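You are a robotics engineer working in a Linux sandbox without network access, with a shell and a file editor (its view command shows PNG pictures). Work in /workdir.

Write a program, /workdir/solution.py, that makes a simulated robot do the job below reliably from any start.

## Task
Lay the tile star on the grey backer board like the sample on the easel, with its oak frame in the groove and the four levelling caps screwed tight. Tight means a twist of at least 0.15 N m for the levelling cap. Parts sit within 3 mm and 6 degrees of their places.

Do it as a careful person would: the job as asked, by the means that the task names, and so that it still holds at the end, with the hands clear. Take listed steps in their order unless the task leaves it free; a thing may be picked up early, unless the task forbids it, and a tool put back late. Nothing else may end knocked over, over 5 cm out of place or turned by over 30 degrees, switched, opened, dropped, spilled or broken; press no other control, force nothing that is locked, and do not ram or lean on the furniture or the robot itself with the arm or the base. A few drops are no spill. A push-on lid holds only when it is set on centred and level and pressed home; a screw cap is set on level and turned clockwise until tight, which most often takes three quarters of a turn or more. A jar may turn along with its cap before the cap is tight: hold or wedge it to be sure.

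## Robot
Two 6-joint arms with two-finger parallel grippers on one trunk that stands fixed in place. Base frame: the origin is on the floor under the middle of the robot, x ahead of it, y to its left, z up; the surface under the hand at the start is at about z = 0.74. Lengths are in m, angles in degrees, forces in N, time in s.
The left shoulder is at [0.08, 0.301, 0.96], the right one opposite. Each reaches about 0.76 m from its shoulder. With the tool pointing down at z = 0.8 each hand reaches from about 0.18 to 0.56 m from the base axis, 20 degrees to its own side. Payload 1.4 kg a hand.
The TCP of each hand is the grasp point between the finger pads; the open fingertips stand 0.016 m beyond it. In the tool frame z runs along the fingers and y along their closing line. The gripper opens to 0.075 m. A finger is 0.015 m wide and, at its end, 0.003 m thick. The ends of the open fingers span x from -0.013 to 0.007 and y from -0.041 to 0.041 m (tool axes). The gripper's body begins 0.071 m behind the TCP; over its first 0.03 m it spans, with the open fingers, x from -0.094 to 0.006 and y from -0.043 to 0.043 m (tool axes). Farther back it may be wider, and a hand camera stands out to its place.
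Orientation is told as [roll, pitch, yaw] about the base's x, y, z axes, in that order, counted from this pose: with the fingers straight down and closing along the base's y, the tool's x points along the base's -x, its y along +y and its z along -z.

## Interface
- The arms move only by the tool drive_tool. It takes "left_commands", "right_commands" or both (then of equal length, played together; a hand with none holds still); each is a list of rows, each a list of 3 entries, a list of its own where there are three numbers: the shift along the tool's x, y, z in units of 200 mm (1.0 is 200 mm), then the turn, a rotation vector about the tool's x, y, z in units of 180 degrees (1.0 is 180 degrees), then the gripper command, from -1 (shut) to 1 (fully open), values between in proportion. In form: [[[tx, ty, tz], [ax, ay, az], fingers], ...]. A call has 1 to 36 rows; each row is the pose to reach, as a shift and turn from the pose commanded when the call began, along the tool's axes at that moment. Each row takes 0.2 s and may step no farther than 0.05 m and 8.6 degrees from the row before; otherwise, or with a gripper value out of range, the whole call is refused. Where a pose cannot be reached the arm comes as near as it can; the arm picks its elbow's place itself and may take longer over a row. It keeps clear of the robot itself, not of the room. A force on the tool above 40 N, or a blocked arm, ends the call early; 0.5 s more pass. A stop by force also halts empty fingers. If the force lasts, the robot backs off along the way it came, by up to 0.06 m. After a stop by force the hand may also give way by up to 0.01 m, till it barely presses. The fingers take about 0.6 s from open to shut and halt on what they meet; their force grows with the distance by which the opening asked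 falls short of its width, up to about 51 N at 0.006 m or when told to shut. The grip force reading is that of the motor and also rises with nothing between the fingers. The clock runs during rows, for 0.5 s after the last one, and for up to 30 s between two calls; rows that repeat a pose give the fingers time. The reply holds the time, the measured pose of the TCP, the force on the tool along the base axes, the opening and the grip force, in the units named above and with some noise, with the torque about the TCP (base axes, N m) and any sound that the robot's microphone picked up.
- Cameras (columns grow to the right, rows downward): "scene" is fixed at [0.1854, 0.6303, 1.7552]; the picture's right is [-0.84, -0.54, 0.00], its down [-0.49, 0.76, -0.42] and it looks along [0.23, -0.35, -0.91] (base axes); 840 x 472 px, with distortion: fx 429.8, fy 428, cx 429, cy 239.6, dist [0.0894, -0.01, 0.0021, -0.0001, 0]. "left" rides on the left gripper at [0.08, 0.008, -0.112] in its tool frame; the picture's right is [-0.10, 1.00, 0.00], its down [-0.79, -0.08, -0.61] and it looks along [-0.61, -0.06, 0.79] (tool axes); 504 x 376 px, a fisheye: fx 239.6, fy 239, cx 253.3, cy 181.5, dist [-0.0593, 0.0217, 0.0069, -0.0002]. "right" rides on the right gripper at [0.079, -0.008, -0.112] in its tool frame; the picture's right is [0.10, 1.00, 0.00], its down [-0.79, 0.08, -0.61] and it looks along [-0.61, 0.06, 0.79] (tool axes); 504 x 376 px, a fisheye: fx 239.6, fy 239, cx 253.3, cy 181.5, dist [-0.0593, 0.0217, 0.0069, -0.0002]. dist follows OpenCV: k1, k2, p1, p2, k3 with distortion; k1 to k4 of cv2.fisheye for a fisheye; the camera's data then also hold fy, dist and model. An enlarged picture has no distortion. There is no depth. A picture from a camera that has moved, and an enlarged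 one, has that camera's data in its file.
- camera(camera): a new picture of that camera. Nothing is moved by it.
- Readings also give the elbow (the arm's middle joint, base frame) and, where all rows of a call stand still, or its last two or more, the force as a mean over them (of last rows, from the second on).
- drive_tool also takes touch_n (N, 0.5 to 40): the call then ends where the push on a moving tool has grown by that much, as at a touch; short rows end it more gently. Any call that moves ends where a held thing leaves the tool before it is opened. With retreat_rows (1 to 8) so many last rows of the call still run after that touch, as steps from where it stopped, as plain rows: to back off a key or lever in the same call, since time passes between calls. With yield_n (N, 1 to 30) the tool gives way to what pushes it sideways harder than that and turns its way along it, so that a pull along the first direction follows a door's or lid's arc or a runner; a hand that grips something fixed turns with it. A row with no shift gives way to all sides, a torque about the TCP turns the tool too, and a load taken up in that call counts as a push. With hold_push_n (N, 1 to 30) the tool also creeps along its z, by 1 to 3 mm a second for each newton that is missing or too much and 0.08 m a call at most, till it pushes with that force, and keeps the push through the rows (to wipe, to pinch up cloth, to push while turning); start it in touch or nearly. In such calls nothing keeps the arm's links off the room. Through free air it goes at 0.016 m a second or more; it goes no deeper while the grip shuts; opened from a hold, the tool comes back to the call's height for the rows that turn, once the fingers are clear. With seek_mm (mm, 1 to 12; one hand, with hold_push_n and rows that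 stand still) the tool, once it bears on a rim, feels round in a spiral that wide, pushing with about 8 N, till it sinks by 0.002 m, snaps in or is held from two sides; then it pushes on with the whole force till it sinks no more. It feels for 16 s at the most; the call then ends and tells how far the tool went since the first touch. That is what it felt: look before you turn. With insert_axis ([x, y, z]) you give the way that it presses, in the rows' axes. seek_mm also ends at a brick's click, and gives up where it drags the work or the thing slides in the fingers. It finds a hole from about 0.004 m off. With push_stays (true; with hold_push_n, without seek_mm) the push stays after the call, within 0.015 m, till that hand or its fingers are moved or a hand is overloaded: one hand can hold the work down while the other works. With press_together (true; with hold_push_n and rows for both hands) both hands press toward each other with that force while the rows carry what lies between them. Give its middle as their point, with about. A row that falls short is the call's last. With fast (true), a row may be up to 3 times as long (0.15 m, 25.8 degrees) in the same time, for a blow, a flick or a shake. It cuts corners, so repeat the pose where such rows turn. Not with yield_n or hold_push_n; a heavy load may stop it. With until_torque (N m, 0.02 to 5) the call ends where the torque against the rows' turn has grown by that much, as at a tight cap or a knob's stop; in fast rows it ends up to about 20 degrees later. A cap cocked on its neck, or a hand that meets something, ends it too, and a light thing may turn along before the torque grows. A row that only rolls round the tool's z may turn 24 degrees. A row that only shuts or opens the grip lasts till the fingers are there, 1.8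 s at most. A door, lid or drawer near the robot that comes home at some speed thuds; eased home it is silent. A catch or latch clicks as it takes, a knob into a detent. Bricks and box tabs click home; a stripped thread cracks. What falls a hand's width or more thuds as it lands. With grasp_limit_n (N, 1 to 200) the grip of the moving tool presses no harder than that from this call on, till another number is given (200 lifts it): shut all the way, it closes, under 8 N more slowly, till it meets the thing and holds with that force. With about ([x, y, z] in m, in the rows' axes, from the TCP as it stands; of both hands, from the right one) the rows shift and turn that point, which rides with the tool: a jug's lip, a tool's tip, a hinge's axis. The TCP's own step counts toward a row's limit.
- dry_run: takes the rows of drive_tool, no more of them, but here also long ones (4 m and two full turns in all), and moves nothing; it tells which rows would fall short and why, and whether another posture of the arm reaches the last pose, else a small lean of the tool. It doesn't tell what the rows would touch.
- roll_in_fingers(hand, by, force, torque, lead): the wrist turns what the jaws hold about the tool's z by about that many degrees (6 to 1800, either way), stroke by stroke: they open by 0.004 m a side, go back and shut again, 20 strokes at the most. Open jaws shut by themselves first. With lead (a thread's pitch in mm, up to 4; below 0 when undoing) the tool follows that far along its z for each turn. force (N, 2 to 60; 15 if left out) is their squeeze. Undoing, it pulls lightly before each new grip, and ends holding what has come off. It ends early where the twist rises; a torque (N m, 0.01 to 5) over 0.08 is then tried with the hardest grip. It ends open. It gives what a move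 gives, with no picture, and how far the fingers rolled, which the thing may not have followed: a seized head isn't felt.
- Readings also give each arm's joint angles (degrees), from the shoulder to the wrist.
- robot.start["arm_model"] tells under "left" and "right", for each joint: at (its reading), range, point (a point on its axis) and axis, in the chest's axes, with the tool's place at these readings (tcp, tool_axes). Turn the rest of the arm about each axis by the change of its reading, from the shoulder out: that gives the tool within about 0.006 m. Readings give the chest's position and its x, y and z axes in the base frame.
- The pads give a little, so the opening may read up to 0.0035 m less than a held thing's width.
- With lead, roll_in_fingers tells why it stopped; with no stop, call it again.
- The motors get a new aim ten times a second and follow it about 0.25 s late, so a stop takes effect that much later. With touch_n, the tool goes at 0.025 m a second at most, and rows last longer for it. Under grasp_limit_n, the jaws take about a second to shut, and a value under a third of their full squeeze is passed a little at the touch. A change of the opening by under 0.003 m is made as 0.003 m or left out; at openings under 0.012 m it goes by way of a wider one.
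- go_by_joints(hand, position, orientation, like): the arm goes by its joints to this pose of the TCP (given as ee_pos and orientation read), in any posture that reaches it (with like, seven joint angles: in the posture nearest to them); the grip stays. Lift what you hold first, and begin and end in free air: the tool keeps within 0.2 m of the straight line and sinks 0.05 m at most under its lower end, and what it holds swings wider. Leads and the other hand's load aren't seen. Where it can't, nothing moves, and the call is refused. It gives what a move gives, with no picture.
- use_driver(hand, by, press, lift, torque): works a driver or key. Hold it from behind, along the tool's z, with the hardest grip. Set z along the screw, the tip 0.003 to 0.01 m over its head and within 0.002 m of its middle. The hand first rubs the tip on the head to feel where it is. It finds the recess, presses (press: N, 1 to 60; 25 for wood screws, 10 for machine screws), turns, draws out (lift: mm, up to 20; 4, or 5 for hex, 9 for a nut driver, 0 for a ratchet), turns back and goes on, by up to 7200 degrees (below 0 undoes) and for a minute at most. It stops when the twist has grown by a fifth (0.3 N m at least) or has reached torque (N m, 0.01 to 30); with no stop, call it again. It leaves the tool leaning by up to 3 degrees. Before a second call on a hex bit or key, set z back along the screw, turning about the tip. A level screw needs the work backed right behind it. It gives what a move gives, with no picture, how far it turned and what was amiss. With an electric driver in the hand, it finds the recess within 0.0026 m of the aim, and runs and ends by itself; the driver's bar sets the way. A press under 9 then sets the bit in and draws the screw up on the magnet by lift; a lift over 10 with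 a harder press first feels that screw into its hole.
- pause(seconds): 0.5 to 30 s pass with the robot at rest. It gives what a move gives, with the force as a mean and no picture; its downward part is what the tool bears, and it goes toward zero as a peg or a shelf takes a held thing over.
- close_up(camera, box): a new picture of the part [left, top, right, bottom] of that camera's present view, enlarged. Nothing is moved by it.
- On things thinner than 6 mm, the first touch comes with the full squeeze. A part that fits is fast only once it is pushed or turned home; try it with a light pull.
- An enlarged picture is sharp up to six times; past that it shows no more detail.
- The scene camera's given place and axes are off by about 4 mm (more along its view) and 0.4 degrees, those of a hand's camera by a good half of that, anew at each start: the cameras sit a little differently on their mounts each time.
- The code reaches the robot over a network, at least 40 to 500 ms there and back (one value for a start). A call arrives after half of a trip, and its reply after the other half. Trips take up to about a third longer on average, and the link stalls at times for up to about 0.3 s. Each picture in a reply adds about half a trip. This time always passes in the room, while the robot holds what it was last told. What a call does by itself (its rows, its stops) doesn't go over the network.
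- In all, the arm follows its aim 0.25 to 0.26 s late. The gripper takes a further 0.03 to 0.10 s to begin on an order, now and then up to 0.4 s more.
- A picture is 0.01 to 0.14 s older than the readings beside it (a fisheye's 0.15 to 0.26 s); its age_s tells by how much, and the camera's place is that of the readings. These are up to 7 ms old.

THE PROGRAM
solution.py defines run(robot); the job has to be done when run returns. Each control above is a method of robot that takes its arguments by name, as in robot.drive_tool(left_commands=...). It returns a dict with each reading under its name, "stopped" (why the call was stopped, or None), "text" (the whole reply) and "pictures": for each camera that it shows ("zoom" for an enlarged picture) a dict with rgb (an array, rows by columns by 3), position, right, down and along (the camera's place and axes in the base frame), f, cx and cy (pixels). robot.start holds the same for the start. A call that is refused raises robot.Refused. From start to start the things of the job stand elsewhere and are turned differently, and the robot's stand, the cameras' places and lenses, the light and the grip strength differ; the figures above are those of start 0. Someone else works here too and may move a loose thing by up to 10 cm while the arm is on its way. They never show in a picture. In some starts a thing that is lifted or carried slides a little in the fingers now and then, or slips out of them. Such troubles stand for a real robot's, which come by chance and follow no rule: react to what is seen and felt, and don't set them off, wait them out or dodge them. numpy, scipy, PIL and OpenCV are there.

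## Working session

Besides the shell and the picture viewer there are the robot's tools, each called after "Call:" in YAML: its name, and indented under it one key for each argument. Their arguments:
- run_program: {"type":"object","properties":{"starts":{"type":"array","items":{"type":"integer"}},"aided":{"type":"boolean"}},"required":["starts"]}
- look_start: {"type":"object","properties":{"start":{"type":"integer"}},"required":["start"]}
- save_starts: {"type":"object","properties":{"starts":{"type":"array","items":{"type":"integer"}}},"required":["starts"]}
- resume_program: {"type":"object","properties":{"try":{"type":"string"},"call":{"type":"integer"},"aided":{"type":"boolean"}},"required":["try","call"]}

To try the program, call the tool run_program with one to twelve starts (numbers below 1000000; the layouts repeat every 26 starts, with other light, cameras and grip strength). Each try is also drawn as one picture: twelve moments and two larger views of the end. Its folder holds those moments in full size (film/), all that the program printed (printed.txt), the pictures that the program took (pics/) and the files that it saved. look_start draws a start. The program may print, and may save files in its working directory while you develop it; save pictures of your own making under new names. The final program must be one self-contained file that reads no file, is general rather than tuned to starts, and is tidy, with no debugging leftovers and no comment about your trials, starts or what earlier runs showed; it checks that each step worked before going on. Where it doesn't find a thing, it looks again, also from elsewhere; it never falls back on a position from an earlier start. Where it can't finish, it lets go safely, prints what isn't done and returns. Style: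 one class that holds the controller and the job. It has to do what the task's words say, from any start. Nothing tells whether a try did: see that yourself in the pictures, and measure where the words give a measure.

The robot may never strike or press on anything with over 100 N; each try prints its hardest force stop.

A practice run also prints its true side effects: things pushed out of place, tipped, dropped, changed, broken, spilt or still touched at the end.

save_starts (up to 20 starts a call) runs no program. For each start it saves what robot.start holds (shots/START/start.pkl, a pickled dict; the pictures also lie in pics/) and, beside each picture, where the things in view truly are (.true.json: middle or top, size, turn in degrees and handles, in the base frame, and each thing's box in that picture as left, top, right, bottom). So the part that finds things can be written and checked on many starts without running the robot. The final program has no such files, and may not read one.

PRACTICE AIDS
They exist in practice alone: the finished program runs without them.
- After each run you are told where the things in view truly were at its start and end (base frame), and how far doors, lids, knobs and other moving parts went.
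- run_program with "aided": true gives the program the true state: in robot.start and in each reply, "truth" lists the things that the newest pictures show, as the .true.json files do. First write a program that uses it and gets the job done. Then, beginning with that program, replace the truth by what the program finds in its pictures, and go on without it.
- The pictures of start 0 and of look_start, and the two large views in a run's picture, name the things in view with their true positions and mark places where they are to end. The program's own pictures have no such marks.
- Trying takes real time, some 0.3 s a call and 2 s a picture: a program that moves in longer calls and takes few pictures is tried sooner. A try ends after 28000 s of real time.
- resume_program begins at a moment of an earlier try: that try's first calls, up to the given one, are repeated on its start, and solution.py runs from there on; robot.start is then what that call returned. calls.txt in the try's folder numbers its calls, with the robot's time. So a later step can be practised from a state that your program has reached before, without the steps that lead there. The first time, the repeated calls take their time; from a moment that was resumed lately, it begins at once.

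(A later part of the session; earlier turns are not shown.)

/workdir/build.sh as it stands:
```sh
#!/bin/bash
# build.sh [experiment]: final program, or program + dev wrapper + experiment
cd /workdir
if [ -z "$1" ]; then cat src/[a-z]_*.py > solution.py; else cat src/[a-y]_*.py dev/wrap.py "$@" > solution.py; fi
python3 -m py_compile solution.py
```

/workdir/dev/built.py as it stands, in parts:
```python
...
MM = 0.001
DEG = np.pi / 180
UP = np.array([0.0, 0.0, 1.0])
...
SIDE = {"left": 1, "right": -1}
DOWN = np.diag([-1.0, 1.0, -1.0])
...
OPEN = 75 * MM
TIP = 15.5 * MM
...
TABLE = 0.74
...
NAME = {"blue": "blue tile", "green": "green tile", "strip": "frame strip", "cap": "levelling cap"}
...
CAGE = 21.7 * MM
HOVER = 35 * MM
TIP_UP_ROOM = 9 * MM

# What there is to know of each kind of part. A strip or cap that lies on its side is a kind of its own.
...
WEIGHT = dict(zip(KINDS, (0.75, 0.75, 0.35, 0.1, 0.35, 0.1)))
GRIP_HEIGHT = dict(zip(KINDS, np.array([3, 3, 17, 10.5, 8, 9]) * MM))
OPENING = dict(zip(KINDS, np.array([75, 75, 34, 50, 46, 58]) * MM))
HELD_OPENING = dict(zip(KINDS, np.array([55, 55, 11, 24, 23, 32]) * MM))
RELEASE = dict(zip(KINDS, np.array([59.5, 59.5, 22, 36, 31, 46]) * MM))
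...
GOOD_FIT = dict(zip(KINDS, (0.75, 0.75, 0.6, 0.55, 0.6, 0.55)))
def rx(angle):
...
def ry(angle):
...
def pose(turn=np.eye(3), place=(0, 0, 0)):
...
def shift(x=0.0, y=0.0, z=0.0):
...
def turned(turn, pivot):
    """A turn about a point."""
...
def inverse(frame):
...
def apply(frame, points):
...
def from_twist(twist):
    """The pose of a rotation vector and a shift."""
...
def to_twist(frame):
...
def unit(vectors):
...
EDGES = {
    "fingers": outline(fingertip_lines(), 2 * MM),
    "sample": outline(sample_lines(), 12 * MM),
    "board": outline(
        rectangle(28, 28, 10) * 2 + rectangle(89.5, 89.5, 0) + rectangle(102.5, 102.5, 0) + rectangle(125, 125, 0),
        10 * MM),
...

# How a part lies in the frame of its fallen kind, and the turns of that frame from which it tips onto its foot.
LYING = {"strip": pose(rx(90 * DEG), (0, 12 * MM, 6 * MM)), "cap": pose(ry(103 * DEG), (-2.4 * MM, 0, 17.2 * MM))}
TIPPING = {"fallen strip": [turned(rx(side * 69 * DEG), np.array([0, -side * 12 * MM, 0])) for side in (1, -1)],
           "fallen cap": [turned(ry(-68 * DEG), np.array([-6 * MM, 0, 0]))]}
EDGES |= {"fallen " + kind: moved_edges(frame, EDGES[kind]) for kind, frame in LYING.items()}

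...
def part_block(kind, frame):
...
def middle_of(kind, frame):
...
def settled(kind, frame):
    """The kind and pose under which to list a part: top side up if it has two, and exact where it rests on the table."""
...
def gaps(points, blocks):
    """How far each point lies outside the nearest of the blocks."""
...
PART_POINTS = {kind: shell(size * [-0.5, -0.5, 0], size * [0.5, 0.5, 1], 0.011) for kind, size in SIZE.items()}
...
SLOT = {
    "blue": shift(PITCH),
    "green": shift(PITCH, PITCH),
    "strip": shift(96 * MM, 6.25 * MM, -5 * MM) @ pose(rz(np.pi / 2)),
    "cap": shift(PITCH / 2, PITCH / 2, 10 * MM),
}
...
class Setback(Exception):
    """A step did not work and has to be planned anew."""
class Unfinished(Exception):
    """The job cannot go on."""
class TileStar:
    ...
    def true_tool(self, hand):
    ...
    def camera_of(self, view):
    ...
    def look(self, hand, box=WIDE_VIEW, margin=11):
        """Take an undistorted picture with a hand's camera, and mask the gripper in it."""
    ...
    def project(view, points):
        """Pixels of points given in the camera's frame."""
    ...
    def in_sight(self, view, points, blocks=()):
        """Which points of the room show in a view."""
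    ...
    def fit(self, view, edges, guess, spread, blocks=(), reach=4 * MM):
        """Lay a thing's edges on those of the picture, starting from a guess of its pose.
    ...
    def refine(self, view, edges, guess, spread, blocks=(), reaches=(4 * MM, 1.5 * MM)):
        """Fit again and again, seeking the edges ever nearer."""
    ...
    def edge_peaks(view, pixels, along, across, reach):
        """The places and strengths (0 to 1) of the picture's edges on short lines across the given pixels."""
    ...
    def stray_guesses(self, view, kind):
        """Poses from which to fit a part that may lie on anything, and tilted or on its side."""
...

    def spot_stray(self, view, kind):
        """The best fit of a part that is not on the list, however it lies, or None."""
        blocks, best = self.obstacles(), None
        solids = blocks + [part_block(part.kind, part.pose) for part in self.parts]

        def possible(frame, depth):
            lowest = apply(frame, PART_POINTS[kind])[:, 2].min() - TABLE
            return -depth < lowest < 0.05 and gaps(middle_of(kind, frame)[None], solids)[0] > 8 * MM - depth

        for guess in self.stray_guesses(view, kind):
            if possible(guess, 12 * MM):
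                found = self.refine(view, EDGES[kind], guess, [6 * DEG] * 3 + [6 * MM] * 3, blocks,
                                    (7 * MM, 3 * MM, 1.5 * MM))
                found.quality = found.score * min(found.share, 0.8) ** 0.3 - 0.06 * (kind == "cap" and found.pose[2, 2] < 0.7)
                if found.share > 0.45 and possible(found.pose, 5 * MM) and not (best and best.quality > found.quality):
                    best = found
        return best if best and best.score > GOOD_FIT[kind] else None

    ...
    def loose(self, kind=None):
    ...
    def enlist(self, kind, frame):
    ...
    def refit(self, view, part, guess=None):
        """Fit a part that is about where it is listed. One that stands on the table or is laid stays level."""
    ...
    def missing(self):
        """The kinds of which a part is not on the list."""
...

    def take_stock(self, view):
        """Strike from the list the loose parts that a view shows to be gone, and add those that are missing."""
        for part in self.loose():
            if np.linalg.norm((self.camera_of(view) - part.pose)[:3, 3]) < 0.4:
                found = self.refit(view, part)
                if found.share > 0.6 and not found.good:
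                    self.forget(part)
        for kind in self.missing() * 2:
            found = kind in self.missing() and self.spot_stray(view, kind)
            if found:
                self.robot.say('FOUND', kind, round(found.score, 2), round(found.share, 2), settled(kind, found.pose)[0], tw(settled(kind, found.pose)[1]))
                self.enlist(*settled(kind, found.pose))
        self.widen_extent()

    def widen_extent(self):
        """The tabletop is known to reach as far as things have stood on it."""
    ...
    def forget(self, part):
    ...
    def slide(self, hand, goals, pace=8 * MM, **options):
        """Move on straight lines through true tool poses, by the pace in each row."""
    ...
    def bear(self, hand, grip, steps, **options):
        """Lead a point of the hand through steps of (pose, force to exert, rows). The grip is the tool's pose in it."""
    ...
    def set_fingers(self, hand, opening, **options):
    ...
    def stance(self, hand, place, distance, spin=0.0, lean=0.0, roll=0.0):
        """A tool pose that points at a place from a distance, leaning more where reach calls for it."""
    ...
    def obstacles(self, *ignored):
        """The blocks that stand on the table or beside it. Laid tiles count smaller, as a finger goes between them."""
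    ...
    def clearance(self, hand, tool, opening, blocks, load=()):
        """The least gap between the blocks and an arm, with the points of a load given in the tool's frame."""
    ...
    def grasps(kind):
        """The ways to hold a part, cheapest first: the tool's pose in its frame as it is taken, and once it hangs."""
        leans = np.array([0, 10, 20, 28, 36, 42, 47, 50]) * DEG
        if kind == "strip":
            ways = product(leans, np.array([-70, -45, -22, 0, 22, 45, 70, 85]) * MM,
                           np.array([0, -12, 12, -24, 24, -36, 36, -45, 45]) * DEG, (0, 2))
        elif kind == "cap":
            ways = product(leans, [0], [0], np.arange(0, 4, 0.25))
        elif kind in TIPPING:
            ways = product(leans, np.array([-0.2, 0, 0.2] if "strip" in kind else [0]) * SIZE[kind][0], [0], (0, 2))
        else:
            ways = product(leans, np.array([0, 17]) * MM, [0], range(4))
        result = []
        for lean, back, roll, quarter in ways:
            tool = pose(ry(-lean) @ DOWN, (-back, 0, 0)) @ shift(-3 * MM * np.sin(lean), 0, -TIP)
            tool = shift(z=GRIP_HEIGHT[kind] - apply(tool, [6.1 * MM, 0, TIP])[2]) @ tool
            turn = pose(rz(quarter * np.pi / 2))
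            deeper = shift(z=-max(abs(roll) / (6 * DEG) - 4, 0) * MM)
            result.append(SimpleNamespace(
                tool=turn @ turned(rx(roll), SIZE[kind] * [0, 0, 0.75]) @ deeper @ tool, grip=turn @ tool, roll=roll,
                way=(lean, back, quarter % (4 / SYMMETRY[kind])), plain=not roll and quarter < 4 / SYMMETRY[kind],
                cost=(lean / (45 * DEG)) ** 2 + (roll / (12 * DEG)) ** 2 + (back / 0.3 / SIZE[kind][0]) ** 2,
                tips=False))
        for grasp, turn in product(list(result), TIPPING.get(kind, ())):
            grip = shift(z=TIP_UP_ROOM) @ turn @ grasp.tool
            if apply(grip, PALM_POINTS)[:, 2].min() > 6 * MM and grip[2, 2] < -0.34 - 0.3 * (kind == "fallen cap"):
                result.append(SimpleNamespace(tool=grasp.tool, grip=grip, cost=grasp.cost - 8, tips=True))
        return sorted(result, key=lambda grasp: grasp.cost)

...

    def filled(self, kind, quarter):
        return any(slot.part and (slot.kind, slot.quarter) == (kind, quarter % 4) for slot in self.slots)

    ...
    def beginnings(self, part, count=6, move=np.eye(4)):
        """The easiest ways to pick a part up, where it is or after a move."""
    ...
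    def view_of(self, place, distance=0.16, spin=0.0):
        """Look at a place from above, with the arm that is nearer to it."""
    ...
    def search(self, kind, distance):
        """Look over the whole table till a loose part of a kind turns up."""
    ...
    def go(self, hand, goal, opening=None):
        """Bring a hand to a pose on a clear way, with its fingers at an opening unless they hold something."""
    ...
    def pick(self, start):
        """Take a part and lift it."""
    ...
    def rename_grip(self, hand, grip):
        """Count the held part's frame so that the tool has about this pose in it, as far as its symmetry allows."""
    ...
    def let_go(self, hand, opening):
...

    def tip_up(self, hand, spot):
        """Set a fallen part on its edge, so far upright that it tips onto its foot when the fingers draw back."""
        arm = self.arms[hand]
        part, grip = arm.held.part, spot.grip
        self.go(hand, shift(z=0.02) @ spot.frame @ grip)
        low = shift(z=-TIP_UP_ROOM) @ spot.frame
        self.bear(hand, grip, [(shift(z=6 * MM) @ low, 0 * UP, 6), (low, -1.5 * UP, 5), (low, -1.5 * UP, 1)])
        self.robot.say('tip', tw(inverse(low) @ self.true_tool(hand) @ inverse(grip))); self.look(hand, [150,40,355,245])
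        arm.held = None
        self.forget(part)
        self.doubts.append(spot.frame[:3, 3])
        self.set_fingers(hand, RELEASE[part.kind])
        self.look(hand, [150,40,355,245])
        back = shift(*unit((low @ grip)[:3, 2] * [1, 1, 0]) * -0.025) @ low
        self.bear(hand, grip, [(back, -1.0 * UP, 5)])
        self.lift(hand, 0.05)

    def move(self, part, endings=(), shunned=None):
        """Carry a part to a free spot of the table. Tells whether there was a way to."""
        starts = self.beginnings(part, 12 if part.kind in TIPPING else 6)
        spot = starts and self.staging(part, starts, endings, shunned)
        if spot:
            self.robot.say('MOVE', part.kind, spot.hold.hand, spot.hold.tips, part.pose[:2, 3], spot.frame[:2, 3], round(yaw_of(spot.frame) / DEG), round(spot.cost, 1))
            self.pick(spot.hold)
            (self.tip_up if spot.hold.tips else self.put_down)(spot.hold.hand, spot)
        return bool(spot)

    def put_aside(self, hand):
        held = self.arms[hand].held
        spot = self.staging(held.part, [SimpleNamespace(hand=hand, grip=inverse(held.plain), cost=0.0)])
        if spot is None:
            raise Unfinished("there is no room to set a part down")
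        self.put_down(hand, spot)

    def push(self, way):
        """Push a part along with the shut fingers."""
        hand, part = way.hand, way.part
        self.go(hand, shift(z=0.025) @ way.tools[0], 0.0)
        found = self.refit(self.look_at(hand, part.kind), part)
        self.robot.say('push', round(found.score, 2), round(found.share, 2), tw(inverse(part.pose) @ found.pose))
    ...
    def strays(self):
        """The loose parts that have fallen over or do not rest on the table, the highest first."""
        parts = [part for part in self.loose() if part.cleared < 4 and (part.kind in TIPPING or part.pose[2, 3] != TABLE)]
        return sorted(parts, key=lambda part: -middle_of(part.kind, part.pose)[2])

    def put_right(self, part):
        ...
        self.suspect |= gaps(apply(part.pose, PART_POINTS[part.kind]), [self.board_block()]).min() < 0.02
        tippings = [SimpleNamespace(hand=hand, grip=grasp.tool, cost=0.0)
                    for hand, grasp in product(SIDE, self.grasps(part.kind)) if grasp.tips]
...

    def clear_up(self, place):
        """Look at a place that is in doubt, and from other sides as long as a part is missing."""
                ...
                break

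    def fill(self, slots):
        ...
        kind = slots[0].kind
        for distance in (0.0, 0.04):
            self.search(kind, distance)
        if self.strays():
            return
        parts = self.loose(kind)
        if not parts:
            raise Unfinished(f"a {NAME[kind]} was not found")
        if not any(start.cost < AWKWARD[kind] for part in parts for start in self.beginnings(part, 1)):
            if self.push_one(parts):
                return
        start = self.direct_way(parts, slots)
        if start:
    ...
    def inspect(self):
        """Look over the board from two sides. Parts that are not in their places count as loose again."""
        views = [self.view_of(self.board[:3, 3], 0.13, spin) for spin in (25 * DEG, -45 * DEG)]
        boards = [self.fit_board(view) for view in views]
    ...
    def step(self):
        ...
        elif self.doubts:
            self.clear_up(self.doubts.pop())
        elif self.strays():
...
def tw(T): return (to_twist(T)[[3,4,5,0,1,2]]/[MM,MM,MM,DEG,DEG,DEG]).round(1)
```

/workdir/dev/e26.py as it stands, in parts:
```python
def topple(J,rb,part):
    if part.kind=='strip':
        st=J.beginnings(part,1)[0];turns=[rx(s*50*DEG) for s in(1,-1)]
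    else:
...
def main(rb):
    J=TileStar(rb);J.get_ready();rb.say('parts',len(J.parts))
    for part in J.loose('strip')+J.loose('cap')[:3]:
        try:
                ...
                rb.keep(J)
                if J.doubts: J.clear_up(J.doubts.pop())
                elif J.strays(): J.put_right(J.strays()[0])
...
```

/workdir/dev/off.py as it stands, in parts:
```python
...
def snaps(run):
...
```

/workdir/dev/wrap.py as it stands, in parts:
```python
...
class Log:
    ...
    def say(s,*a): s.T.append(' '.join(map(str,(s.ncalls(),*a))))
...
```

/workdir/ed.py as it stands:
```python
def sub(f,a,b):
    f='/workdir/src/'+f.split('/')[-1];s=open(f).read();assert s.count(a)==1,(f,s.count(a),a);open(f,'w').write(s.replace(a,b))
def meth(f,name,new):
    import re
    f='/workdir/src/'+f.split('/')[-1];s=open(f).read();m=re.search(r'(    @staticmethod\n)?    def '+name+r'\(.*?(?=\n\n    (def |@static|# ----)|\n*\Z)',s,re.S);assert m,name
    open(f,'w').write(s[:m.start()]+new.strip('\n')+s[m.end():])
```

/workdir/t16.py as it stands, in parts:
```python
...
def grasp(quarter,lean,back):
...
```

Call:
run_program:
  starts: [0,6]

```text
start 0: the program ran to its end; ended at 1164 s after 393 calls; force stops 0; side effects: none; picture: runs/043_start0/film.png
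truly, at the start (base frame, m): blue and white tile middle [0.385, 0.247, 0.745], turned -25.0 degrees; green and white tile middle [0.394, -0.223, 0.745], turned 17.0 degrees; oak frame strip middle [0.665, 0.238, 0.752], turned -162.0 degrees; blue and white tile middle [0.559, 0.539, 0.745], turned 28.0 degrees; green and white tile middle [0.281, -0.283, 0.745], turned 102.0 degrees; oak frame strip middle [0.637, -0.077, 0.752], turned -100.0 degrees; blue and white tile middle [0.455, 0.399, 0.745], turned -100.0 degrees; green and white tile middle [0.39, -0.137, 0.745], turned 161.0 degrees; oak frame strip middle [0.637, 0.392, 0.752], turned 81.0 degrees; blue and white tile middle [0.383, 0.566, 0.745], turned -119.0 degrees; green and white tile middle [0.528, -0.121, 0.745], turned -86.0 degrees; oak frame strip middle [0.517, -0.307, 0.752], turned 66.0 degrees; levelling cap middle [0.578, 0.429, 0.751], turned 105.0 degrees; levelling cap middle [0.316, -0.216, 0.751], turned 92.0 degrees; levelling cap middle [0.314, 0.311, 0.751], turned 4.0 degrees; levelling cap middle [0.379, -0.408, 0.751], turned 81.0 degrees
truly, at the end (base frame, m):

start 6: the program ran to its end; ended at 805 s after 328 calls; force stops 0; side effects: none; picture: runs/043_start6/film.png
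truly, at the start (base frame, m): blue and white tile middle [0.399, 0.101, 0.745], turned -67.0 degrees; green and white tile middle [0.677, -0.318, 0.745], turned 90.0 degrees; oak frame strip middle [0.589, 0.252, 0.752], turned -96.0 degrees; blue and white tile middle [0.48, 0.445, 0.745], turned -53.0 degrees; green and white tile middle [0.43, -0.2, 0.745], turned -173.0 degrees; oak frame strip middle [0.589, -0.23, 0.752], turned -85.0 degrees; blue and white tile middle [0.598, 0.464, 0.745], turned 175.0 degrees; green and white tile middle [0.565, -0.489, 0.745], turned 55.0 degrees; oak frame strip middle [0.753, 0.26, 0.752], turned 105.0 degrees; blue and white tile middle [0.393, 0.234, 0.745], turned -133.0 degrees; green and white tile middle [0.51, -0.315, 0.745], turned 13.0 degrees; oak frame strip middle [0.712, -0.116, 0.752], turned -95.0 degrees; levelling cap middle [0.515, 0.268, 0.751], turned -56.0 degrees; levelling cap middle [0.557, -0.404, 0.751], turned 49.0 degrees; levelling cap middle [0.393, 0.356, 0.751], turned 122.0 degrees; levelling cap middle [0.404, -0.299, 0.751], turned 148.0 degrees
truly, at the end (base frame, m): blue and white tile middle [0.399, 0.101, 0.745], turned -67.0 degrees; green and white tile middle [0.677, -0.318, 0.745], turned 90.0 degrees; oak frame strip middle [0.588, 0.243, 0.746], turned 28.0 degrees; blue and white tile middle [0.483, 0.499, 0.745], turned -52.0 degrees; green and white tile middle [0.43, -0.2, 0.745], turned -173.0 degrees; oak frame strip middle [0.598, -0.232, 0.752], turned -85.0 degrees; blue and white tile middle [0.515, 0.411, 0.745], turned 30.0 degrees; green and white tile middle [0.565, -0.489, 0.745], turned 55.0 degrees; oak frame strip middle [0.446, 0.339, 0.752],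 turned 179.0 degrees; blue and white tile middle [0.393, 0.234, 0.745], turned -133.0 degrees; green and white tile middle [0.51, -0.315, 0.745], turned 13.0 degrees; oak frame strip middle [0.716, -0.12, 0.752], turned -91.0 degrees; levelling cap middle [0.515, 0.268, 0.751], turned -56.0 degrees; levelling cap middle [0.557, -0.404, 0.751], turned 49.0 degrees; levelling cap middle [0.396, 0.418, 0.751], turned -70.0 degrees; levelling cap middle [0.395, -0.355, 0.751], turned -175.0 degrees
```

```bash
cd /workdir && for r in 043_start0 043_start6; do echo == $r; grep -v -E "^[0-9]+ (held|board) " runs/$r/say.txt | sed -E 's/ +/ /g; s/\[ /[/g' | cut -c1-120 | awk '/TOPPLED|MOVE/{printf "\n%s",$0;next}{printf " |%s",$0}'; echo; done
```

```text
== 043_start0
 |58 parts 16 |60 seen 0.63 1.0 [1.1 -1.3 -1.7 0. 0. 0.2] |62 down [-1.1 -0.7 -1.9]
68 TOPPLED strip [0.65 0.39] |70 FOUND strip 0.79 1.0 fallen strip [660.1 389.4 740. 0. 0. 82.2] |70 DRAG fallen strip [0.66 0.39] [0.67 0.42] left 3 20 4.0 |72 push 0.57 0.47 [-2.3 1.2 -2.9 0. 0. -1.2] |72 setback a part is not where it was |74 DRAG fallen strip [0.66 0.39] [0.67 0.42] left 3 20 4.2 |76 push 0.63 0.5 [-2. -0.1 -3.8 0. 0. -1. ] |80 FOUND strip 0.78 1.0 fallen strip [659.2 390.1 740. 0. 0. 81.7] |80 DRAG fallen strip [0.66 0.39] [0.63 0.4 ] left 3 35 4.2 |82 push 0.6 0.71 [-3.9 0.4 -3.6 0. 0. -0.5] |86 FOUND strip 0.75 1.0 fallen strip [629.9 401.3 740. 0. 0. 68. ] |88 seen 0.74 1.0 [0.2 -1.3 -1. 0. 0. -0.4] |90 down [-0.1 0.1 0.9]
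96 TOPPLED strip [0.67 0.24] |98 FOUND strip 0.68 1.0 fallen strip [676.6 229.4 740. 0. 0. 13.8]
98 MOVE fallen strip left False [0.63 0.4 ] [0.47 0.29] 150 2.6 |100 seen 0.64 1.0 [1.5 -0.5 -0.4 0. 0. -0. ] |102 down [0.3 0.8 1.2] |109 seen 0.73 1.0 [-2.1 -0.2 -2.4 0. 0. 0.5]
109 MOVE fallen strip left True [0.47 0.29] [0.4 0.44] 60 -5.8 |111 seen 0.82 0.97 [-3. -1.5 -4.4 0. 0. -0.2] |113 down [-0.9 -0.2 -0.6] |117 tip [0.8 -0.3 -0.8 0.2 -0.5 0.1] |128 FOUND strip 0.63 1.0 fallen strip [393.3 446.1 740. 0. 0. 59.1]
128 MOVE fallen strip left False [0.68 0.23] [0.47 0.29] 150 2.3 |130 seen 0.69 1.0 [1.6 -0.3 -1.8 0. 0. 0.5] |132 down [-0.6 -0.5 0.9] |139 seen 0.71 1.0 [-0.2 -0.8 -2.2 0. 0. 0.1]
139 MOVE fallen strip left True [0.47 0.29] [0.55 0.27] 30 -5.1 |141 seen 0.78 1.0 [-0. -0.8 -1.4 0. 0. -0.1] |143 down [-0.9 -0.4 -0.1] |147 tip [-1.2 0.3 -2.2 0.4 0.4 0.2] |154 FOUND blue 0.92 1.0 blue [456.4 411. 740. 0. 0. -10.4] |156 FOUND strip 0.73 0.78 strip [408.5 427.5 754.6 -42.8 -21. 60.1] |159 seen 0.89 1.0 [-0.2 -0.1 -2.2 0. 0. -0.1] |161 down [-0. 0.2 0.2]
167 TOPPLED strip [0.64 -0.08] |169 FOUND strip 0.92 1.0 strip [651.1 -65.6 740. 0. 0. 89.9]
169 MOVE strip left False [0.41 0.43] [0.47 0.29] 150 1.9 |172 seen 0.27 0.6 [-0.3 -0.1 3.9 -2.3 1.2 2.2] |173 setback a part is not where it was |177 FOUND strip 0.77 0.92 fallen strip [547.8 271.1 740. 0. 0. 29.8]
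177 MOVE fallen strip left True [0.39 0.45] [0.35 0.44] 30 -5.9 |179 seen 0.64 0.97 [3.2 -1.3 -1.9 0. 0. 0. ] |181 down [-0.7 -0.6 -1.4] |185 tip [-0.6 1.2 0.2 0.4 -0.1 -0.4] |194 FOUND strip 0.71 1.0 fallen strip [345.1 446.3 740. 0. 0. 32.1]
194 MOVE fallen strip left True [0.55 0.27] [0.47 0.34] 0 -5.8 |196 seen 0.65 0.92 [0.7 0. -2. 0. 0. -0.3] |198 down [-0.7 0.2 0.4] |202 tip [-0.8 -0.2 -0.2 -0.2 0.2 0.2] |211 FOUND strip 0.82 0.93 fallen strip [343.7 433.1 757. 26.6 7. 31.2] |214 seen 0.88 1.0 [0.6 -0.2 -1.2 0. 0. -0.2] |216 down [-0.5 -0.1 0.2]
222 TOPPLED strip [0.52 -0.31] |224 FOUND strip 0.83 0.78 strip [624.2 -98.7 763.6 4.8 10.4 86.1]
224 MOVE strip right False [0.62 -0.1 ] [0.5 -0.28] 30 5.7 |226 seen 0.42 1.0 [2.9 -1.9 2.4 2.4 1.1 0.5] |227 setback a part is not where it was |229 FOUND strip 0.8 0.99 strip [633.6 -64.6 753.6 5.5 5.9 89.1]
229 MOVE strip right False [0.63 -0.06] [0.5 -0.28] 30 5.9 |231 seen 0.62 0.95 [11.5 -10.2 -7.1 6. -2.6 1.1] |233 down [-9.7 -3.7 -18.7] |234 down [-5.6 -2. -0.7] |241 seen 0.74 1.0 [4.2 3. 2.1 0. 0. 0.1]
241 MOVE fallen strip left True [0.34 0.43] [0.47 0.34] 0 -5.8 |244 seen 0.6 0.97 [3.2 5.7 -9.7 2.2 -0.3 0.1] |246 down [-2. -0.7 -0.8] |249 setback the fingers did not get hold |251 FOUND strip 0.62 0.84 fallen strip [469.8 336.3 740. 0. 0. 179.4]
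251 MOVE fallen strip left True [0.35 0.45] [0.35 0.44] 30 -6.0 |253 seen 0.65 0.89 [-1.2 4.9 -0.1 0. 0. -1.5] |255 down [-0.8 -0.1 -0.9] |259 tip [-0.2 0.3 1.3 0.3 -0.2 -0.4] |263 STOP stopped in row 4 (left hand): the arm was blocked; the commanded pose is now the measured one [] |268 seen 0.85 1.0 [-0.2 0.1 -1. 0. 0. 0. ] |270 down [-0.5 0.2 0.4]
276 TOPPLED cap [0.32 0.31] |278 FOUND strip 0.74 1.0 fallen strip [349.6 445.4 740. 0. 0. 30.4] |278 FOUND cap 0.75 1.0 fallen cap [332.4 316.1 740. 0. 0. 70.6]
280 MOVE fallen cap left False [0.33 0.32] [0.5 0.27] -90 0.9 |282 seen 0.75 1.0 [-1.2 1.9 -1.5 0. 0. -0.5] |284 down [-0.5 -0.2 0.1] |291 seen 0.68 1.0 [-4.1 -0.4 -0.6 0. 0. 1. ]
291 MOVE fallen cap left True [0.5 0.27] [0.5 0.27] -90 -6.8 |294 seen 0.76 1.0 [1.6 1.3 1. 0. 0. -0.9] |296 down [-0.9 -0.6 0.1] |300 tip [0. -2.5 -2. -0.7 0.1 0. ] |307 FOUND cap 0.86 1.0 cap [498.7 288.2 740. 0. 0. -0.1]
307 MOVE fallen strip left True [0.47 0.34] [0.57 0.29] 60 -4.0 |309 seen 0.41 0.86 [13. 10.7 3.5 0. 0. 2.3] |310 setback a part is not where it was |312 FOUND strip 0.75 0.72 fallen strip [345.2 436.2 760.3 18.1 6.3 30.5]
312 MOVE fallen strip left True [0.35 0.44] [0.57 0.29] 60 -4.3 |314 seen 0.5 0.89 [-4.8 7.9 0.6 -0.2 2.2 -0.7] |315 setback a part is not where it was |317 FOUND strip 0.64 0.66 fallen strip [456.6 356.2 781.1 4.8 -8.3 -178.1]
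317 MOVE fallen strip left True [0.46 0.36] [0.57 0.29] 60 -4.7 |319 seen 0.39 1.0 [-10.7 4.6 -3.9 0.4 2.1 0.2] |320 setback a part is not where it was |324 FOUND strip 0.76 0.98 fallen strip [471.6 349.1 740. 0. 0. 1.4]
324 MOVE fallen strip left True [0.35 0.45] [0.35 0.44] 30 -6.0 |326 seen 0.66 0.92 [2.3 0.7 -1.4 0. 0. -0.1] |328 down [-1. -0.7 -1. ] |332 tip [1. 0.7 1.4 0.2 -0.3 -0.3] |341 FOUND strip 0.75 1.0 fallen strip [346.4 451.1 740. 0. 0. 32. ]
341 MOVE fallen strip left True [0.47 0.35] [0.57 0.29] 60 -4.0 |343 seen 0.75 0.91 [1.9 0.1 -1.8 0. 0. 0.1] |345 down [-0.2 -0.2 0. ] |349 tip [-0.8 1.4 -3.4 0.4 0.3 0. ] |358 seen 0.94 1.0 [-2. 1.2 -1.9 0. 0. -0. ] |360 down [0.4 0.4 -0.4]
366 TOPPLED cap [0.32 -0.22] |368 FOUND strip 0.63 0.61 strip [497.5 -301.1 755.6 -20.3 -5.6 59.9] |368 FOUND cap 0.89 1.0 cap [323.2 -195.9 791.6 4.9 -8. -1.4]
371 MOVE cap right False [0.32 -0.2 ] [0.27 -0.01] 0 0.7 |374 seen 0.78 1.0 [-10.6 -3.3 -4.4 -4.5 8.2 -0.1] |376 down [-0. 0.4 -0.1] |379 setback the fingers did not get hold
381 MOVE cap right False [0.31 -0.2 ] [0.27 -0.01] 0 0.7 |383 seen 0.29 1.0 [7.8 9.5 5.4 -1.4 0.3 -0. ] |384 setback a part is not where it was |386 FOUND cap 0.87 1.0 cap [322.6 -194.2 791.8 3.3 -8.5 -1.1]
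386 MOVE cap right False [0.32 -0.19] [0.27 -0.01] 0 0.7 |388 seen 0.76 1.0 [-9.7 -3.6 -5.3 -3.3 7.5 -0.1] |390 down [-0.2 -0. -0. ] |393 setback the fingers did not get hold
== 043_start6
 |58 parts 17 |60 seen 0.75 1.0 [-0.8 -1.2 -2. 0. 0. -0. ] |62 down [-0.2 0. 0.4]
68 TOPPLED strip [0.59 0.25] |72 seen 0.68 0.84 [-3.4 -2.2 -4.7 0. 0. 0. ] |74 down [-0.7 -0.2 1.3]
80 TOPPLED strip [0.76 0.26] |82 FOUND strip 0.94 1.0 strip [761.7 267.3 736.3 -0.2 1. 103.5]
82 MOVE strip left False [0.76 0.27] [0.55 0.34] 0 13.8 |84 seen 0.7 0.8 [-3.3 2.2 -4.1 1.3 -0.4 1.1] |86 down [1.2 0.8 4.5] |87 down [0.8 0.6 2.7] |88 down [0.8 0.6 2.7] |95 seen 0.67 1.0 [-5.5 -2.1 5.4 0. 0. 1.2]
95 MOVE strip left False [0.54 0.34] [0.55 0.34] 0 1.0 |97 seen 0.77 1.0 [3.1 -0.6 0.1 -2.1 -6. 0.4] |99 down [-0.4 0.1 1.4] |106 seen 0.65 1.0 [1.3 -1.2 2.8 0. 0. 0.4] |109 seen 0.78 1.0 [1.3 -3.3 -1.1 0. 0. -0.3] |111 down [-1.8 -0.4 -3.8] |112 down [0.6 1. 1.1]
118 TOPPLED strip [0.6 -0.23] |120 FOUND strip 0.81 1.0 strip [604.1 -230.5 740. 0. 0. 95.3] |122 seen 0.8 0.92 [4.2 -1.2 -2.8 0. 0. -0.8] |124 down [-0.7 0. -0.6]
130 TOPPLED strip [0.72 -0.11] |132 FOUND strip 0.72 0.92 strip [689.1 -129. 760.3 0.3 9.7 78.9]
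132 MOVE strip right False [0.69 -0.13] [0.43 -0.44] 120 9.1 |134 seen 0.46 1.0 [-5.3 3.1 3.2 1.6 0.3 -1.1] |135 setback a part is not where it was |137 FOUND strip 0.81 0.9 strip [707.7 -118. 747.7 0.5 8.1 81.4]
137 MOVE strip right False [0.71 -0.12] [0.37 -0.06] 90 11.8 |139 seen 0.67 0.91 [-0.5 1.3 5.3 12.5 3.7 2.2] |141 down [-37.2 -8. -13.7] |142 down [-34.3 -7.5 -4. ] |143 down [-33.6 -7.1 -3.3] |146 setback the fingers did not get hold
148 MOVE strip right False [0.71 -0.12] [0.37 -0.06] 90 21.8 |150 seen 0.67 0.98 [11.6 -1.7 -0.7 3.6 0.9 1.4] |152 down [-9.1 -1.6 -0.3] |155 setback the fingers did not get hold |157 FOUND strip 0.95 0.88 strip [723.1 -118. 740. 0. 0. 90.2] |160 seen 0.34 0.74 [-8.6 -10.2 -4. 0. 0. 0.1] |161 setback a part is not where it was |164 setback a place cannot be looked at |167 seen 0.91 1.0 [-1.8 -0.8 -0.7 0. 0. 0. ] |169 down [-2.5 0.4 -1.9]
175 TOPPLED cap [0.39 0.36] |177 FOUND strip 0.87 0.83 strip [556.2 338.8 755.5 -2. -5.8 0.3] |177 FOUND cap 0.84 1.0 fallen cap [389.5 361.2 740. 0. 0. 66.9]
177 MOVE strip left False [0.56 0.34] [0.55 0.19] 0 1.4 |179 seen 0.79 0.89 [2.3 -0.4 -3.8 -0.8 -0.3 0.1] |181 down [0.1 0.3 0.5] |188 seen 0.7 1.0 [0.7 -1. 3.2 0. 0. -0.4]
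188 MOVE fallen cap left False [0.39 0.36] [0.4 0.39] 120 0.4 |190 seen 0.82 1.0 [-1.5 1.1 0. 0. 0. 1.4] |192 down [-1.5 -1.4 -1.5] |199 seen 0.81 1.0 [1.6 0.2 -0.2 0. 0. -0.6]
199 MOVE fallen cap left True [0.4 0.39] [0.4 0.39] -90 -7.2 |202 seen 0.86 1.0 [-0.9 0. -0.6 0. 0. -0.1] |204 down [-1. 0. -1.2] |209 tip [-1.7 0.3 -0.3 0.1 0.5 -0.1] |216 FOUND blue 0.88 1.0 blue [586.8 458.7 755.8 -0.7 4.5 -93.2] |216 FOUND strip 0.66 0.95 fallen strip [541.4 200.6 769.9 30.7 -5. 0.5] |216 FOUND cap 0.92 1.0 cap [401.2 420. 740. 0. 0. 0.1]
216 MOVE fallen strip left True [0.54 0.2 ] [0.52 0.34] 30 -4.4 |218 seen 0.42 0.87 [0.7 -1.6 5.6 -0.5 0.6 0.3] |219 setback a part is not where it was |221 FOUND strip 0.8 0.97 fallen strip [611.4 252. 745.6 3.4 0.8 83.7] |221 FOUND strip 0.74 0.95 fallen strip [607.9 254.6 756.8 -26.1 -22. 80.4]
221 MOVE fallen strip left True [0.61 0.25] [0.5 0.41] 120 -5.7 |223 seen 0.59 0.8 [0. 0.2 3.2 0.8 -2.7 0.2] |224 setback a part is not where it was |226 FOUND strip 0.74 0.99 strip [554.6 188.3 749.6 -2.9 -2.9 -1.2]
226 MOVE strip left False [0.55 0.19] [0.45 0.34] 0 0.9 |228 seen 0.85 1.0 [-1.2 -1.3 2.9 -0.5 1.1 0.9] |230 down [0.3 -0.1 1. ] |237 seen 0.87 1.0 [1.1 -0.2 -0.3 0. 0. -0.5]
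237 MOVE blue left False [0.59 0.46] [0.5 0.44] -90 1.4 |239 seen 0.98 1.0 [-7.7 16.4 -16.2 3. -1.9 -1.4] |241 down [0.6 0.7 1.2] |248 seen 0.61 1.0 [2.5 8.4 -4. 0. 0. -11.6] |249 setback a part is not where it was |251 FOUND blue 0.96 1.0 blue [502. 442.3 743. 8.7 8.8 -89.6] |251 FOUND blue 0.98 0.91 blue [487.5 501.9 740. 0. 0. 37.8] |251 DRAG fallen strip [0.61 0.25] [0.58 0.26] left 5 20 -4.8 |253 push 0.87 0.62 [-0.4 -6. -12.3 -8.4 -0.1 -0.6] |257 FOUND strip 0.91 1.0 fallen strip [593. 256.2 740. 0. 0. 77.3] |260 seen 0.97 1.0 [-1.7 1. -1.9 0. 0. -0. ] |262 down [-1.3 -0.6 -0.9]
268 TOPPLED cap [0.41 -0.3 ] |270 FOUND cap 0.78 1.0 fallen cap [415.6 -300.6 740. 0. 0. 66.2]
270 MOVE fallen cap right False [0.42 -0.3 ] [0.4 -0.31] -90 0.4 |272 seen 0.75 1.0 [-0.9 2. -0.3 0. 0. 0.3] |274 down [-1.5 0.9 -1.4] |281 seen 0.79 1.0 [0.2 1.3 -0.6 0. 0. -1.9]
281 MOVE fallen cap right True [0.39 -0.31] [0.4 -0.34] 90 -7.3 |284 seen 0.76 1.0 [0.7 -2.8 -0.9 0. 0. 0.3] |286 down [-0.5 -0.3 -0.4] |291 tip [-1.3 0.9 -1.4 0.4 0.5 0.4] |298 FOUND cap 0.9 1.0 cap [401.5 -354.6 740. 0. 0. -1.2]
298 MOVE blue left False [0.5 0.44] [0.52 0.41] 120 1.3 |301 seen 0.98 1.0 [1. -1.5 2.3 -0.3 0.8 0.4] |303 down [-0.2 -0.5 -0.9] |311 seen 0.98 1.0 [-0.9 0.6 -0.4 0. 0. -0.1]
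311 MOVE fallen strip left True [0.59 0.26] [0.6 0.24] 30 -2.0 |314 seen 0.77 0.78 [-3. -1.4 -3.3 0. 0. -0.2] |316 down [0.3 0.2 -1.9] |321 tip [1. 0.2 -2.8 0.3 -0.4 0.1] |328 FOUND strip 0.73 1.0 fallen strip [589.9 244.9 749.4 -20.1 -1.3 27.4]
```

```bash
cd /workdir && cat sv.py; W=250 C=6 python3 sv.py 043_start0 111 118 120 148 150 186 188 203 205 350 352 126
```

```text
# sv.py run call... : pictures of looks at these calls, with the model overlaid
from dev.off import *
run=sys.argv[1];get,idx=snaps(run);ims=[]
for c in sys.argv[2:]:
    k=min(range(len(idx)),key=lambda k:abs(idx[k][0]-int(c)));J,v=get(k);items=[]
    h=J.arms[v.hand].held
    if h: items.append((EDGES[h.part.kind],J.true_tool(v.hand)@h.pose,''))
    if os.environ.get('M'):
        items+=[(EDGES['board'],J.board,'')]+[(EDGES[p.kind],p.pose,'') for p in J.parts if not(h and p is h.part)]
    im=draw(J,v,items,mask=False);cv2.putText(im,f'{v.call} {v.fn}',(5,25),0,.8,(0,255,0),2);ims.append(im)
grid(ims,cols=int(os.environ.get('C',3)),w=int(os.environ.get('W',400)))
```

View /workdir/v/a.png

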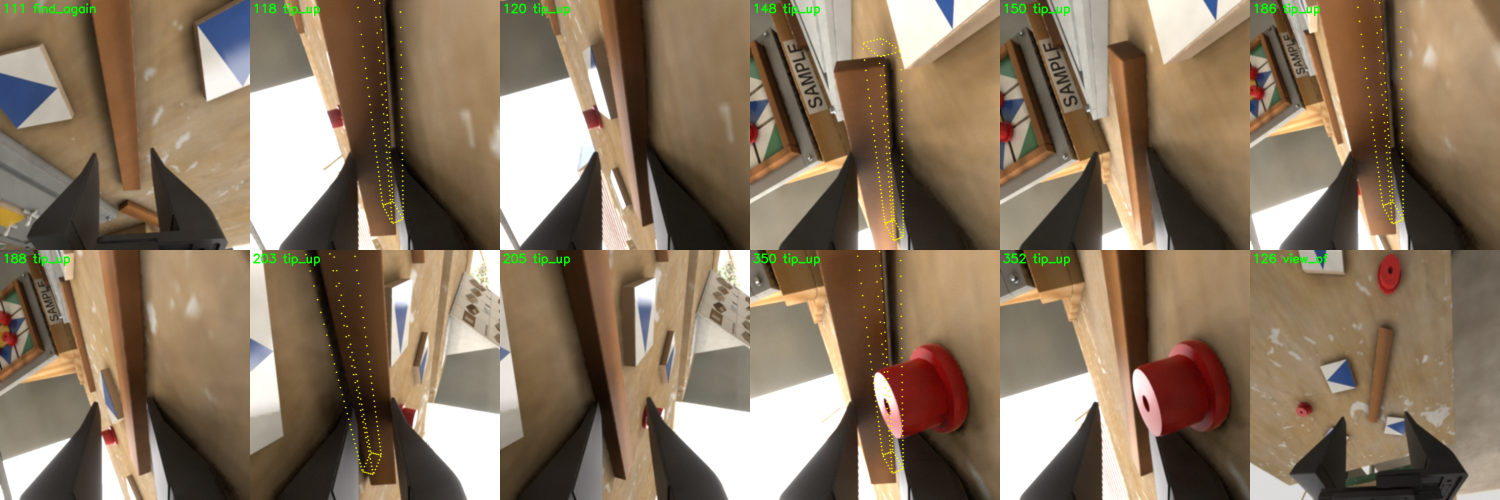

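```bash
cd /workdir && cat > /tmp/p1.py <<'E'
from ed import *
A,B,C,E_,F,G,H=('src/%s.py'%n for n in('a_head','b_shapes','c_see','e_plan','f_start','g_hold','h_job'))
meth(C,'fit','''    def fit(self, view, edges, guess, spread, blocks=(), reach=4 * MM, others=()):
        """Lay a thing's edges on those of a picture, and of any others, starting from a guess of its pose.

        The spread says how far each turn and shift may be off, and reach how far to seek each edge.
        The score is near 1 where all edges in sight were found, and the share tells how many are in sight.
        """
        sights, count = [], 0
        for each in (view, *others):
            eye = apply(inverse(guess), self.camera_of(each)[:3, 3]) - edges[:, 0]
            facing = np.einsum("nfk,nk->nf", edges[:, 2:], unit(eye)).max(1) > 0.1
            shown = facing & self.in_sight(each, apply(guess, edges[:, 0]), blocks)
            count += facing.sum()
            if shown.sum() >= 10:
                sights.append((each, edges[shown]))
                scale = each.f / np.median(np.linalg.norm(eye[shown], axis=1))
        result = SimpleNamespace(pose=guess, score=0.0, share=sum(len(shown) for _, shown in sights) / max(count, 1),
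                                 information=np.zeros((6, 6)))
        if not sights:
            return result
        firmness = np.diag(np.asarray(spread, float) ** -2)
        twist = np.zeros(6)
        width = max(reach * scale / 2, 1.0)
        for width in (width, max(width / 2, 1.0), max(width / 5, 0.8)):
            readings = [self.edge_offsets(*sight, guess @ from_twist(twist), 2.5 * width + 1) for sight in sights]
            effect, offsets, strength = map(np.concatenate, zip(*readings))
            step = np.zeros(6)
            for blur in np.geomspace(width, max(width / 2.5, 0.6), 8):
                belief = strength**2 * np.exp(-0.5 * ((offsets - (effect @ step)[:, None]) / blur) ** 2)
                total = belief.sum(1) + 1e-9
                weight = total / (total + 0.08) / (0.6 + 0.5 * blur) ** 2
                information = effect.T * weight @ effect
                due = (belief * offsets).sum(1) / total
                step = np.linalg.solve(information + firmness, effect.T @ (weight * due) - firmness @ twist)
            twist = to_twist(from_twist(twist) @ from_twist(step))
        result.pose, result.information = guess @ from_twist(twist), information
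        result.score = (strength * np.exp(-0.5 * (offsets - (effect @ step)[:, None]) ** 2)).max(1).mean()
        return result

    def edge_offsets(self, view, edges, frame, reach):
        """For each edge point: how a twist of its frame moves it across its edge, and the picture's edges near it."""
        points, frame = edges[:, 0], inverse(self.camera_of(view)) @ frame
        local = apply(frame, points)
        pixels = self.project(view, local)
        along = unit(self.project(view, apply(frame, points + edges[:, 1] * MM)) - pixels)
        across = along[:, ::-1] * [1, -1]
        slope = np.c_[across, -(across * local[:, :2]).sum(1) / local[:, 2]] * view.f / local[:, 2:] @ frame[:3, :3]
        return np.c_[np.cross(points, slope), slope], *self.edge_peaks(view, pixels, along, across, reach)
''')
meth(C,'refine','''    def refine(self, view, edges, guess, spread, blocks=(), reaches=(4 * MM, 1.5 * MM), others=()):
        """Fit again and again, seeking the edges ever nearer."""
        for reach in reaches:
            found = self.fit(view, edges, guess, spread, blocks, reach, others)
            guess = found.pose
        return found

    def fit_freely(self, views, kind, guess, blocks):
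        """Fit a part to several views at once, however it lies. For the score, each view may be a little off."""
        found = self.refine(views[0], EDGES[kind], guess, [6 * DEG] * 3 + [6 * MM] * 3, blocks,
                            (7 * MM, 4 * MM, 3 * MM), views[1:])
        fits = [self.fit(view, EDGES[kind], found.pose, [0.3 * DEG] * 3 + [1 * MM] * 3, blocks, 2 * MM) for view in views]
        found.score = np.average([fit.score for fit in fits], weights=[fit.share + 1e-6 for fit in fits])
        return found
''')
meth(C,'spot_stray','''    def spot_stray(self, views, kind):
        """The best fit of a part that is not on the list, however it lies, or None."""
        blocks = self.obstacles()
        solids = blocks + [part_block(part.kind, part.pose) for part in self.parts]

        def possible(frame, depth):
            lowest = apply(frame, PART_POINTS[kind])[:, 2].min() - TABLE
            return -depth < lowest < 0.05 and gaps(middle_of(kind, frame)[None], solids)[0] > 8 * MM - depth

        def best(fits, depth, count):
            fits = [found for found in fits if found.share > 0.45 and possible(found.pose, depth)]
            return sorted(fits, key=lambda found: -found.score * min(found.share, 0.8) ** 0.3)[:count]

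        rough = [self.fit(views[0], EDGES[kind], guess, [6 * DEG] * 3 + [6 * MM] * 3, blocks, 9 * MM, views[1:])
                 for view in views for guess in self.stray_guesses(view, kind) if possible(guess, 12 * MM)]
        fits = best([self.fit_freely(views, kind, found.pose, blocks) for found in best(rough, 9 * MM, 20)], 6 * MM, 1)
        return next((found for found in fits if found.score > GOOD_FIT[kind]), None)
''')
meth(C,'take_stock','''    def take_stock(self, views):
        """Strike from the list the loose parts that the views show to be gone, and add those that are missing."""
        for part in self.loose():
            fits = [self.refit(view, part) for view in views
                    if np.linalg.norm((self.camera_of(view) - part.pose)[:3, 3]) < 0.4]
            if any(found.share > 0.6 for found in fits) and not any(found.good and found.share > 0.4 for found in fits):
                self.forget(part)
        for kind in self.missing() * 2:
            found = kind in self.missing() and self.spot_stray(views, kind)
            if found:
                self.robot.say('FOUND', round(found.score, 2), round(found.share, 2), settled(kind, found.pose)[0], tw(settled(kind, found.pose)[1]))
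                self.enlist(*settled(kind, found.pose))
        self.widen_extent()
''')
meth(F,'view_of','''    def views_of(self, place, distance=0.16):
        """Look at a place from three sides, with the arm that is nearer to it, as far as that can be done."""
        hand, views = "left" if place[1] > 0 else "right", []
        for spin, lean, roll in np.array([(25, 0, -16), (0, 26, 0), (-25, 0, 16)]) * DEG:
            tools = (self.stance(hand, place, distance, spin, lean + more * DEG, roll) for more in (0, 15, 30))
            tool = next((tool for tool in tools
                         if tool is not None and self.clearance(hand, tool, OPEN, self.obstacles()) > 0.015), None)
            if tool is not None:
                self.go(hand, tool, OPEN)
                views.append(self.look(hand))
        return views
''')
meth(F,'search','''    def search(self, place, count):
        """Take stock at a place, and at so many places around it as long as a part is missing."""
        places = [np.r_[place[:2] + 0.13 * np.array(step), TABLE] for step in product(range(-9, 10), repeat=2)]
        for each in sorted(places, key=lambda each: np.linalg.norm(each - place)):
            local = apply(inverse(self.board), each)[:2]
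            views = np.all((local > self.extent[0] - 0.07) & (local < self.extent[1] + 0.07)) and self.views_of(each)
            if views:
                self.take_stock(views)
                count -= 1
                if count < 0 or not self.missing():
                    return
''')
s=open(H).read()
i,j=s.index('    def clear_up'),s.index('    def fill')
open(H,'w').write(s[:i].rstrip()+'\n\n'+s[j:])
sub(H,'self.clear_up(self.doubts.pop())','self.search(self.doubts.pop(), 6)')
sub(H,'''        for distance in (0.0, 0.04):
            self.search(kind, distance)
        if self.strays():
            return
        parts = self.loose(kind)
        if not parts:
            raise Unfinished(f"a {NAME[kind]} was not found")
''','''        parts = self.loose(kind)
        if not parts:
            self.search(self.board[:3, 3], 50)
            if not self.loose(kind) and not self.strays():
                raise Unfinished(f"a {NAME[kind]} that can be laid was not found")
            return
''')
sub(H,'''[self.view_of(self.board[:3, 3], 0.13, spin) for spin in (25 * DEG, -45 * DEG)]''','self.views_of(self.board[:3, 3], 0.13)')
sub(A,'''# How a part lies in the frame of its fallen kind, and the turns of that frame from which it tips onto its foot.
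''','''# How a part lies in the frame of its fallen kind, and the turn from which a fallen cap tips onto its foot.
''')
sub(A,'''TIPPING = {"fallen strip": [turned(rx(side * 69 * DEG), np.array([0, -side * 12 * MM, 0])) for side in (1, -1)],
           "fallen cap": [turned(ry(-68 * DEG), np.array([-6 * MM, 0, 0]))]}
''','''TIPPING = turned(ry(-68 * DEG), np.array([-6 * MM, 0, 0]))
''')
sub(A,'TIP_UP_ROOM = 9 * MM\n','')
sub(A,'[3, 3, 17, 10.5, 8, 9]','[3, 3, 17, 10.5, 3, 9]')
sub(A,'[75, 75, 34, 50, 46, 58]','[75, 75, 34, 50, 50, 58]')
sub(E_,'elif kind in TIPPING:','elif kind not in SLOT:')
s=open(E_).read()
i,j=s.index('        for grasp, turn in product(list(result)'),s.index('        return sorted(result, key=lambda grasp: grasp.cost)')
open(E_,'w').write(s[:i]+'''            if kind == "fallen cap" and quarter == 2 and lean > 25 * DEG:
                result.append(SimpleNamespace(tool=turn @ tool, grip=TIPPING @ turn @ tool, cost=result[-1].cost - 8, tips=True))
'''+s[j:])
meth(G,'tip_up','''    def tip_up(self, hand, spot):
        """Set a fallen cap on its rim, so far upright that it tips onto its foot when the fingers open."""
        self.go(hand, shift(z=HOVER) @ spot.frame @ spot.grip)
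        self.bear(hand, spot.grip, [(shift(z=6 * MM) @ spot.frame, 0 * UP, 6), (spot.frame, -1.0 * UP, 5)])
        part, _ = self.let_go(hand, RELEASE["fallen cap"])
        self.forget(part)
        self.doubts.append(spot.frame[:3, 3])

    def hand_over(self, hand):
        """Pass a fallen strip to the other hand, which takes it by its sides and so holds it upright."""
        other = next(each for each in SIDE if each != hand)
        giver, taker = self.arms[hand], self.arms[other]
        part, roll = giver.held.part, -SIDE[hand] * 45 * DEG
        lying = pose(rx(roll), MEETING) @ shift(z=-6 * MM)
        self.rename_grip(hand, self.facing(hand, part.kind, lying, inverse(giver.held.pose)))
        self.go(hand, lying @ inverse(giver.held.pose))
        standing = self.true_tool(hand) @ giver.held.pose @ shift(z=6 * MM) @ pose(rx(-2 * roll)) @ shift(z=-12 * MM)
        along = apply(inverse(giver.held.pose), [0, 0, TIP])[0]
        grip = pose(DOWN, (along - np.copysign(0.05, along), 0, 14 * MM + TIP))
        giver.parked = True
        try:
            self.go(other, standing @ grip @ shift(z=-HOVER), OPENING["strip"])
            self.slide(other, [standing @ grip], pace=4 * MM)
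            self.set_fingers(other, 0.0)
            self.robot.say('taken', taker.opening, giver.opening); self.look(other)
            if abs(taker.opening - HELD_OPENING["strip"]) > 2.5 * MM:
                self.draw_back(other)
                raise Setback("the other hand did not get hold")
            part.kind, giver.held = "strip", None
            taker.held = SimpleNamespace(part=part, pose=inverse(grip), taken=inverse(grip), plain=inverse(grip))
            self.draw_back(hand)
        finally:
            giver.parked = False

    def draw_back(self, hand):
        """Open the fingers and withdraw along them."""
        self.set_fingers(hand, 0.045)
        self.slide(hand, [self.true_tool(hand) @ shift(z=-0.05)])
''')
sub(A,'HOVER = 35 * MM\n','HOVER = 35 * MM\nMEETING = (0.37, 0.0, 0.84)\n')
sub(G,'12 if part.kind in TIPPING else 6','6')
sub(H,'part.kind in TIPPING or','part.kind not in SLOT or')
sub(H,'''        tippings = [''','''        starts = part.kind == "fallen strip" and self.beginnings(part, 1)
        if starts:
            self.pick(starts[0])
            return self.hand_over(starts[0].hand)
        tippings = [''')
sub('../dev/e26.py'.split('/')[-1],'','') if 0 else 0
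s=open('dev/e26.py').read()
s=s.replace("if J.doubts: J.clear_up(J.doubts.pop())","if any(a.held for a in J.arms.values()): J.put_aside(next(h for h,a in J.arms.items() if a.held))\n                elif J.doubts: J.search(J.doubts.pop(),6)").replace("J.loose('strip')+J.loose('cap')[:3]","J.loose('strip')+J.loose('cap')[:1]").replace('s*50*DEG','s*58*DEG')
open('dev/e26.py','w').write(s)
E
PYTHONPATH=. python3 /tmp/p1.py && cat > rd.sh <<'E'
#!/bin/bash
# rd.sh run [from]: digest of recovery events
grep -v -E "^[0-9]+ (held|board|down|seen|miss|END) " /workdir/runs/$1/say.txt | awk -v f=${2:-0} '$1>=f' | sed -E 's/ +/ /g; s/\[ /[/g; s/(\.[0-9])[0-9]{3,}/\1/g' | cut -c1-110 | awk '/TOPPLED|DROP|INSPECT/{printf "\n%s",$0;next}{printf " |%s",$0}'; echo
E
chmod +x rd.sh; cat > t59.py <<'E'
from dev.off import *
get,idx=snaps('043_start6');k=[i for i,(c,f) in enumerate(idx) if c==60][0];J,v=get(k)
for p in J.parts:
    if p.kind=='cap': print(p.kind,p.pose[:2,3])
E
python3 t59.py; ./build.sh dev/e26.py
```

```text
cap [0.3966 0.3575]
cap [0.5186 0.2702]
cap [ 0.4103 -0.2995]
cap [ 0.5643 -0.4039]
```

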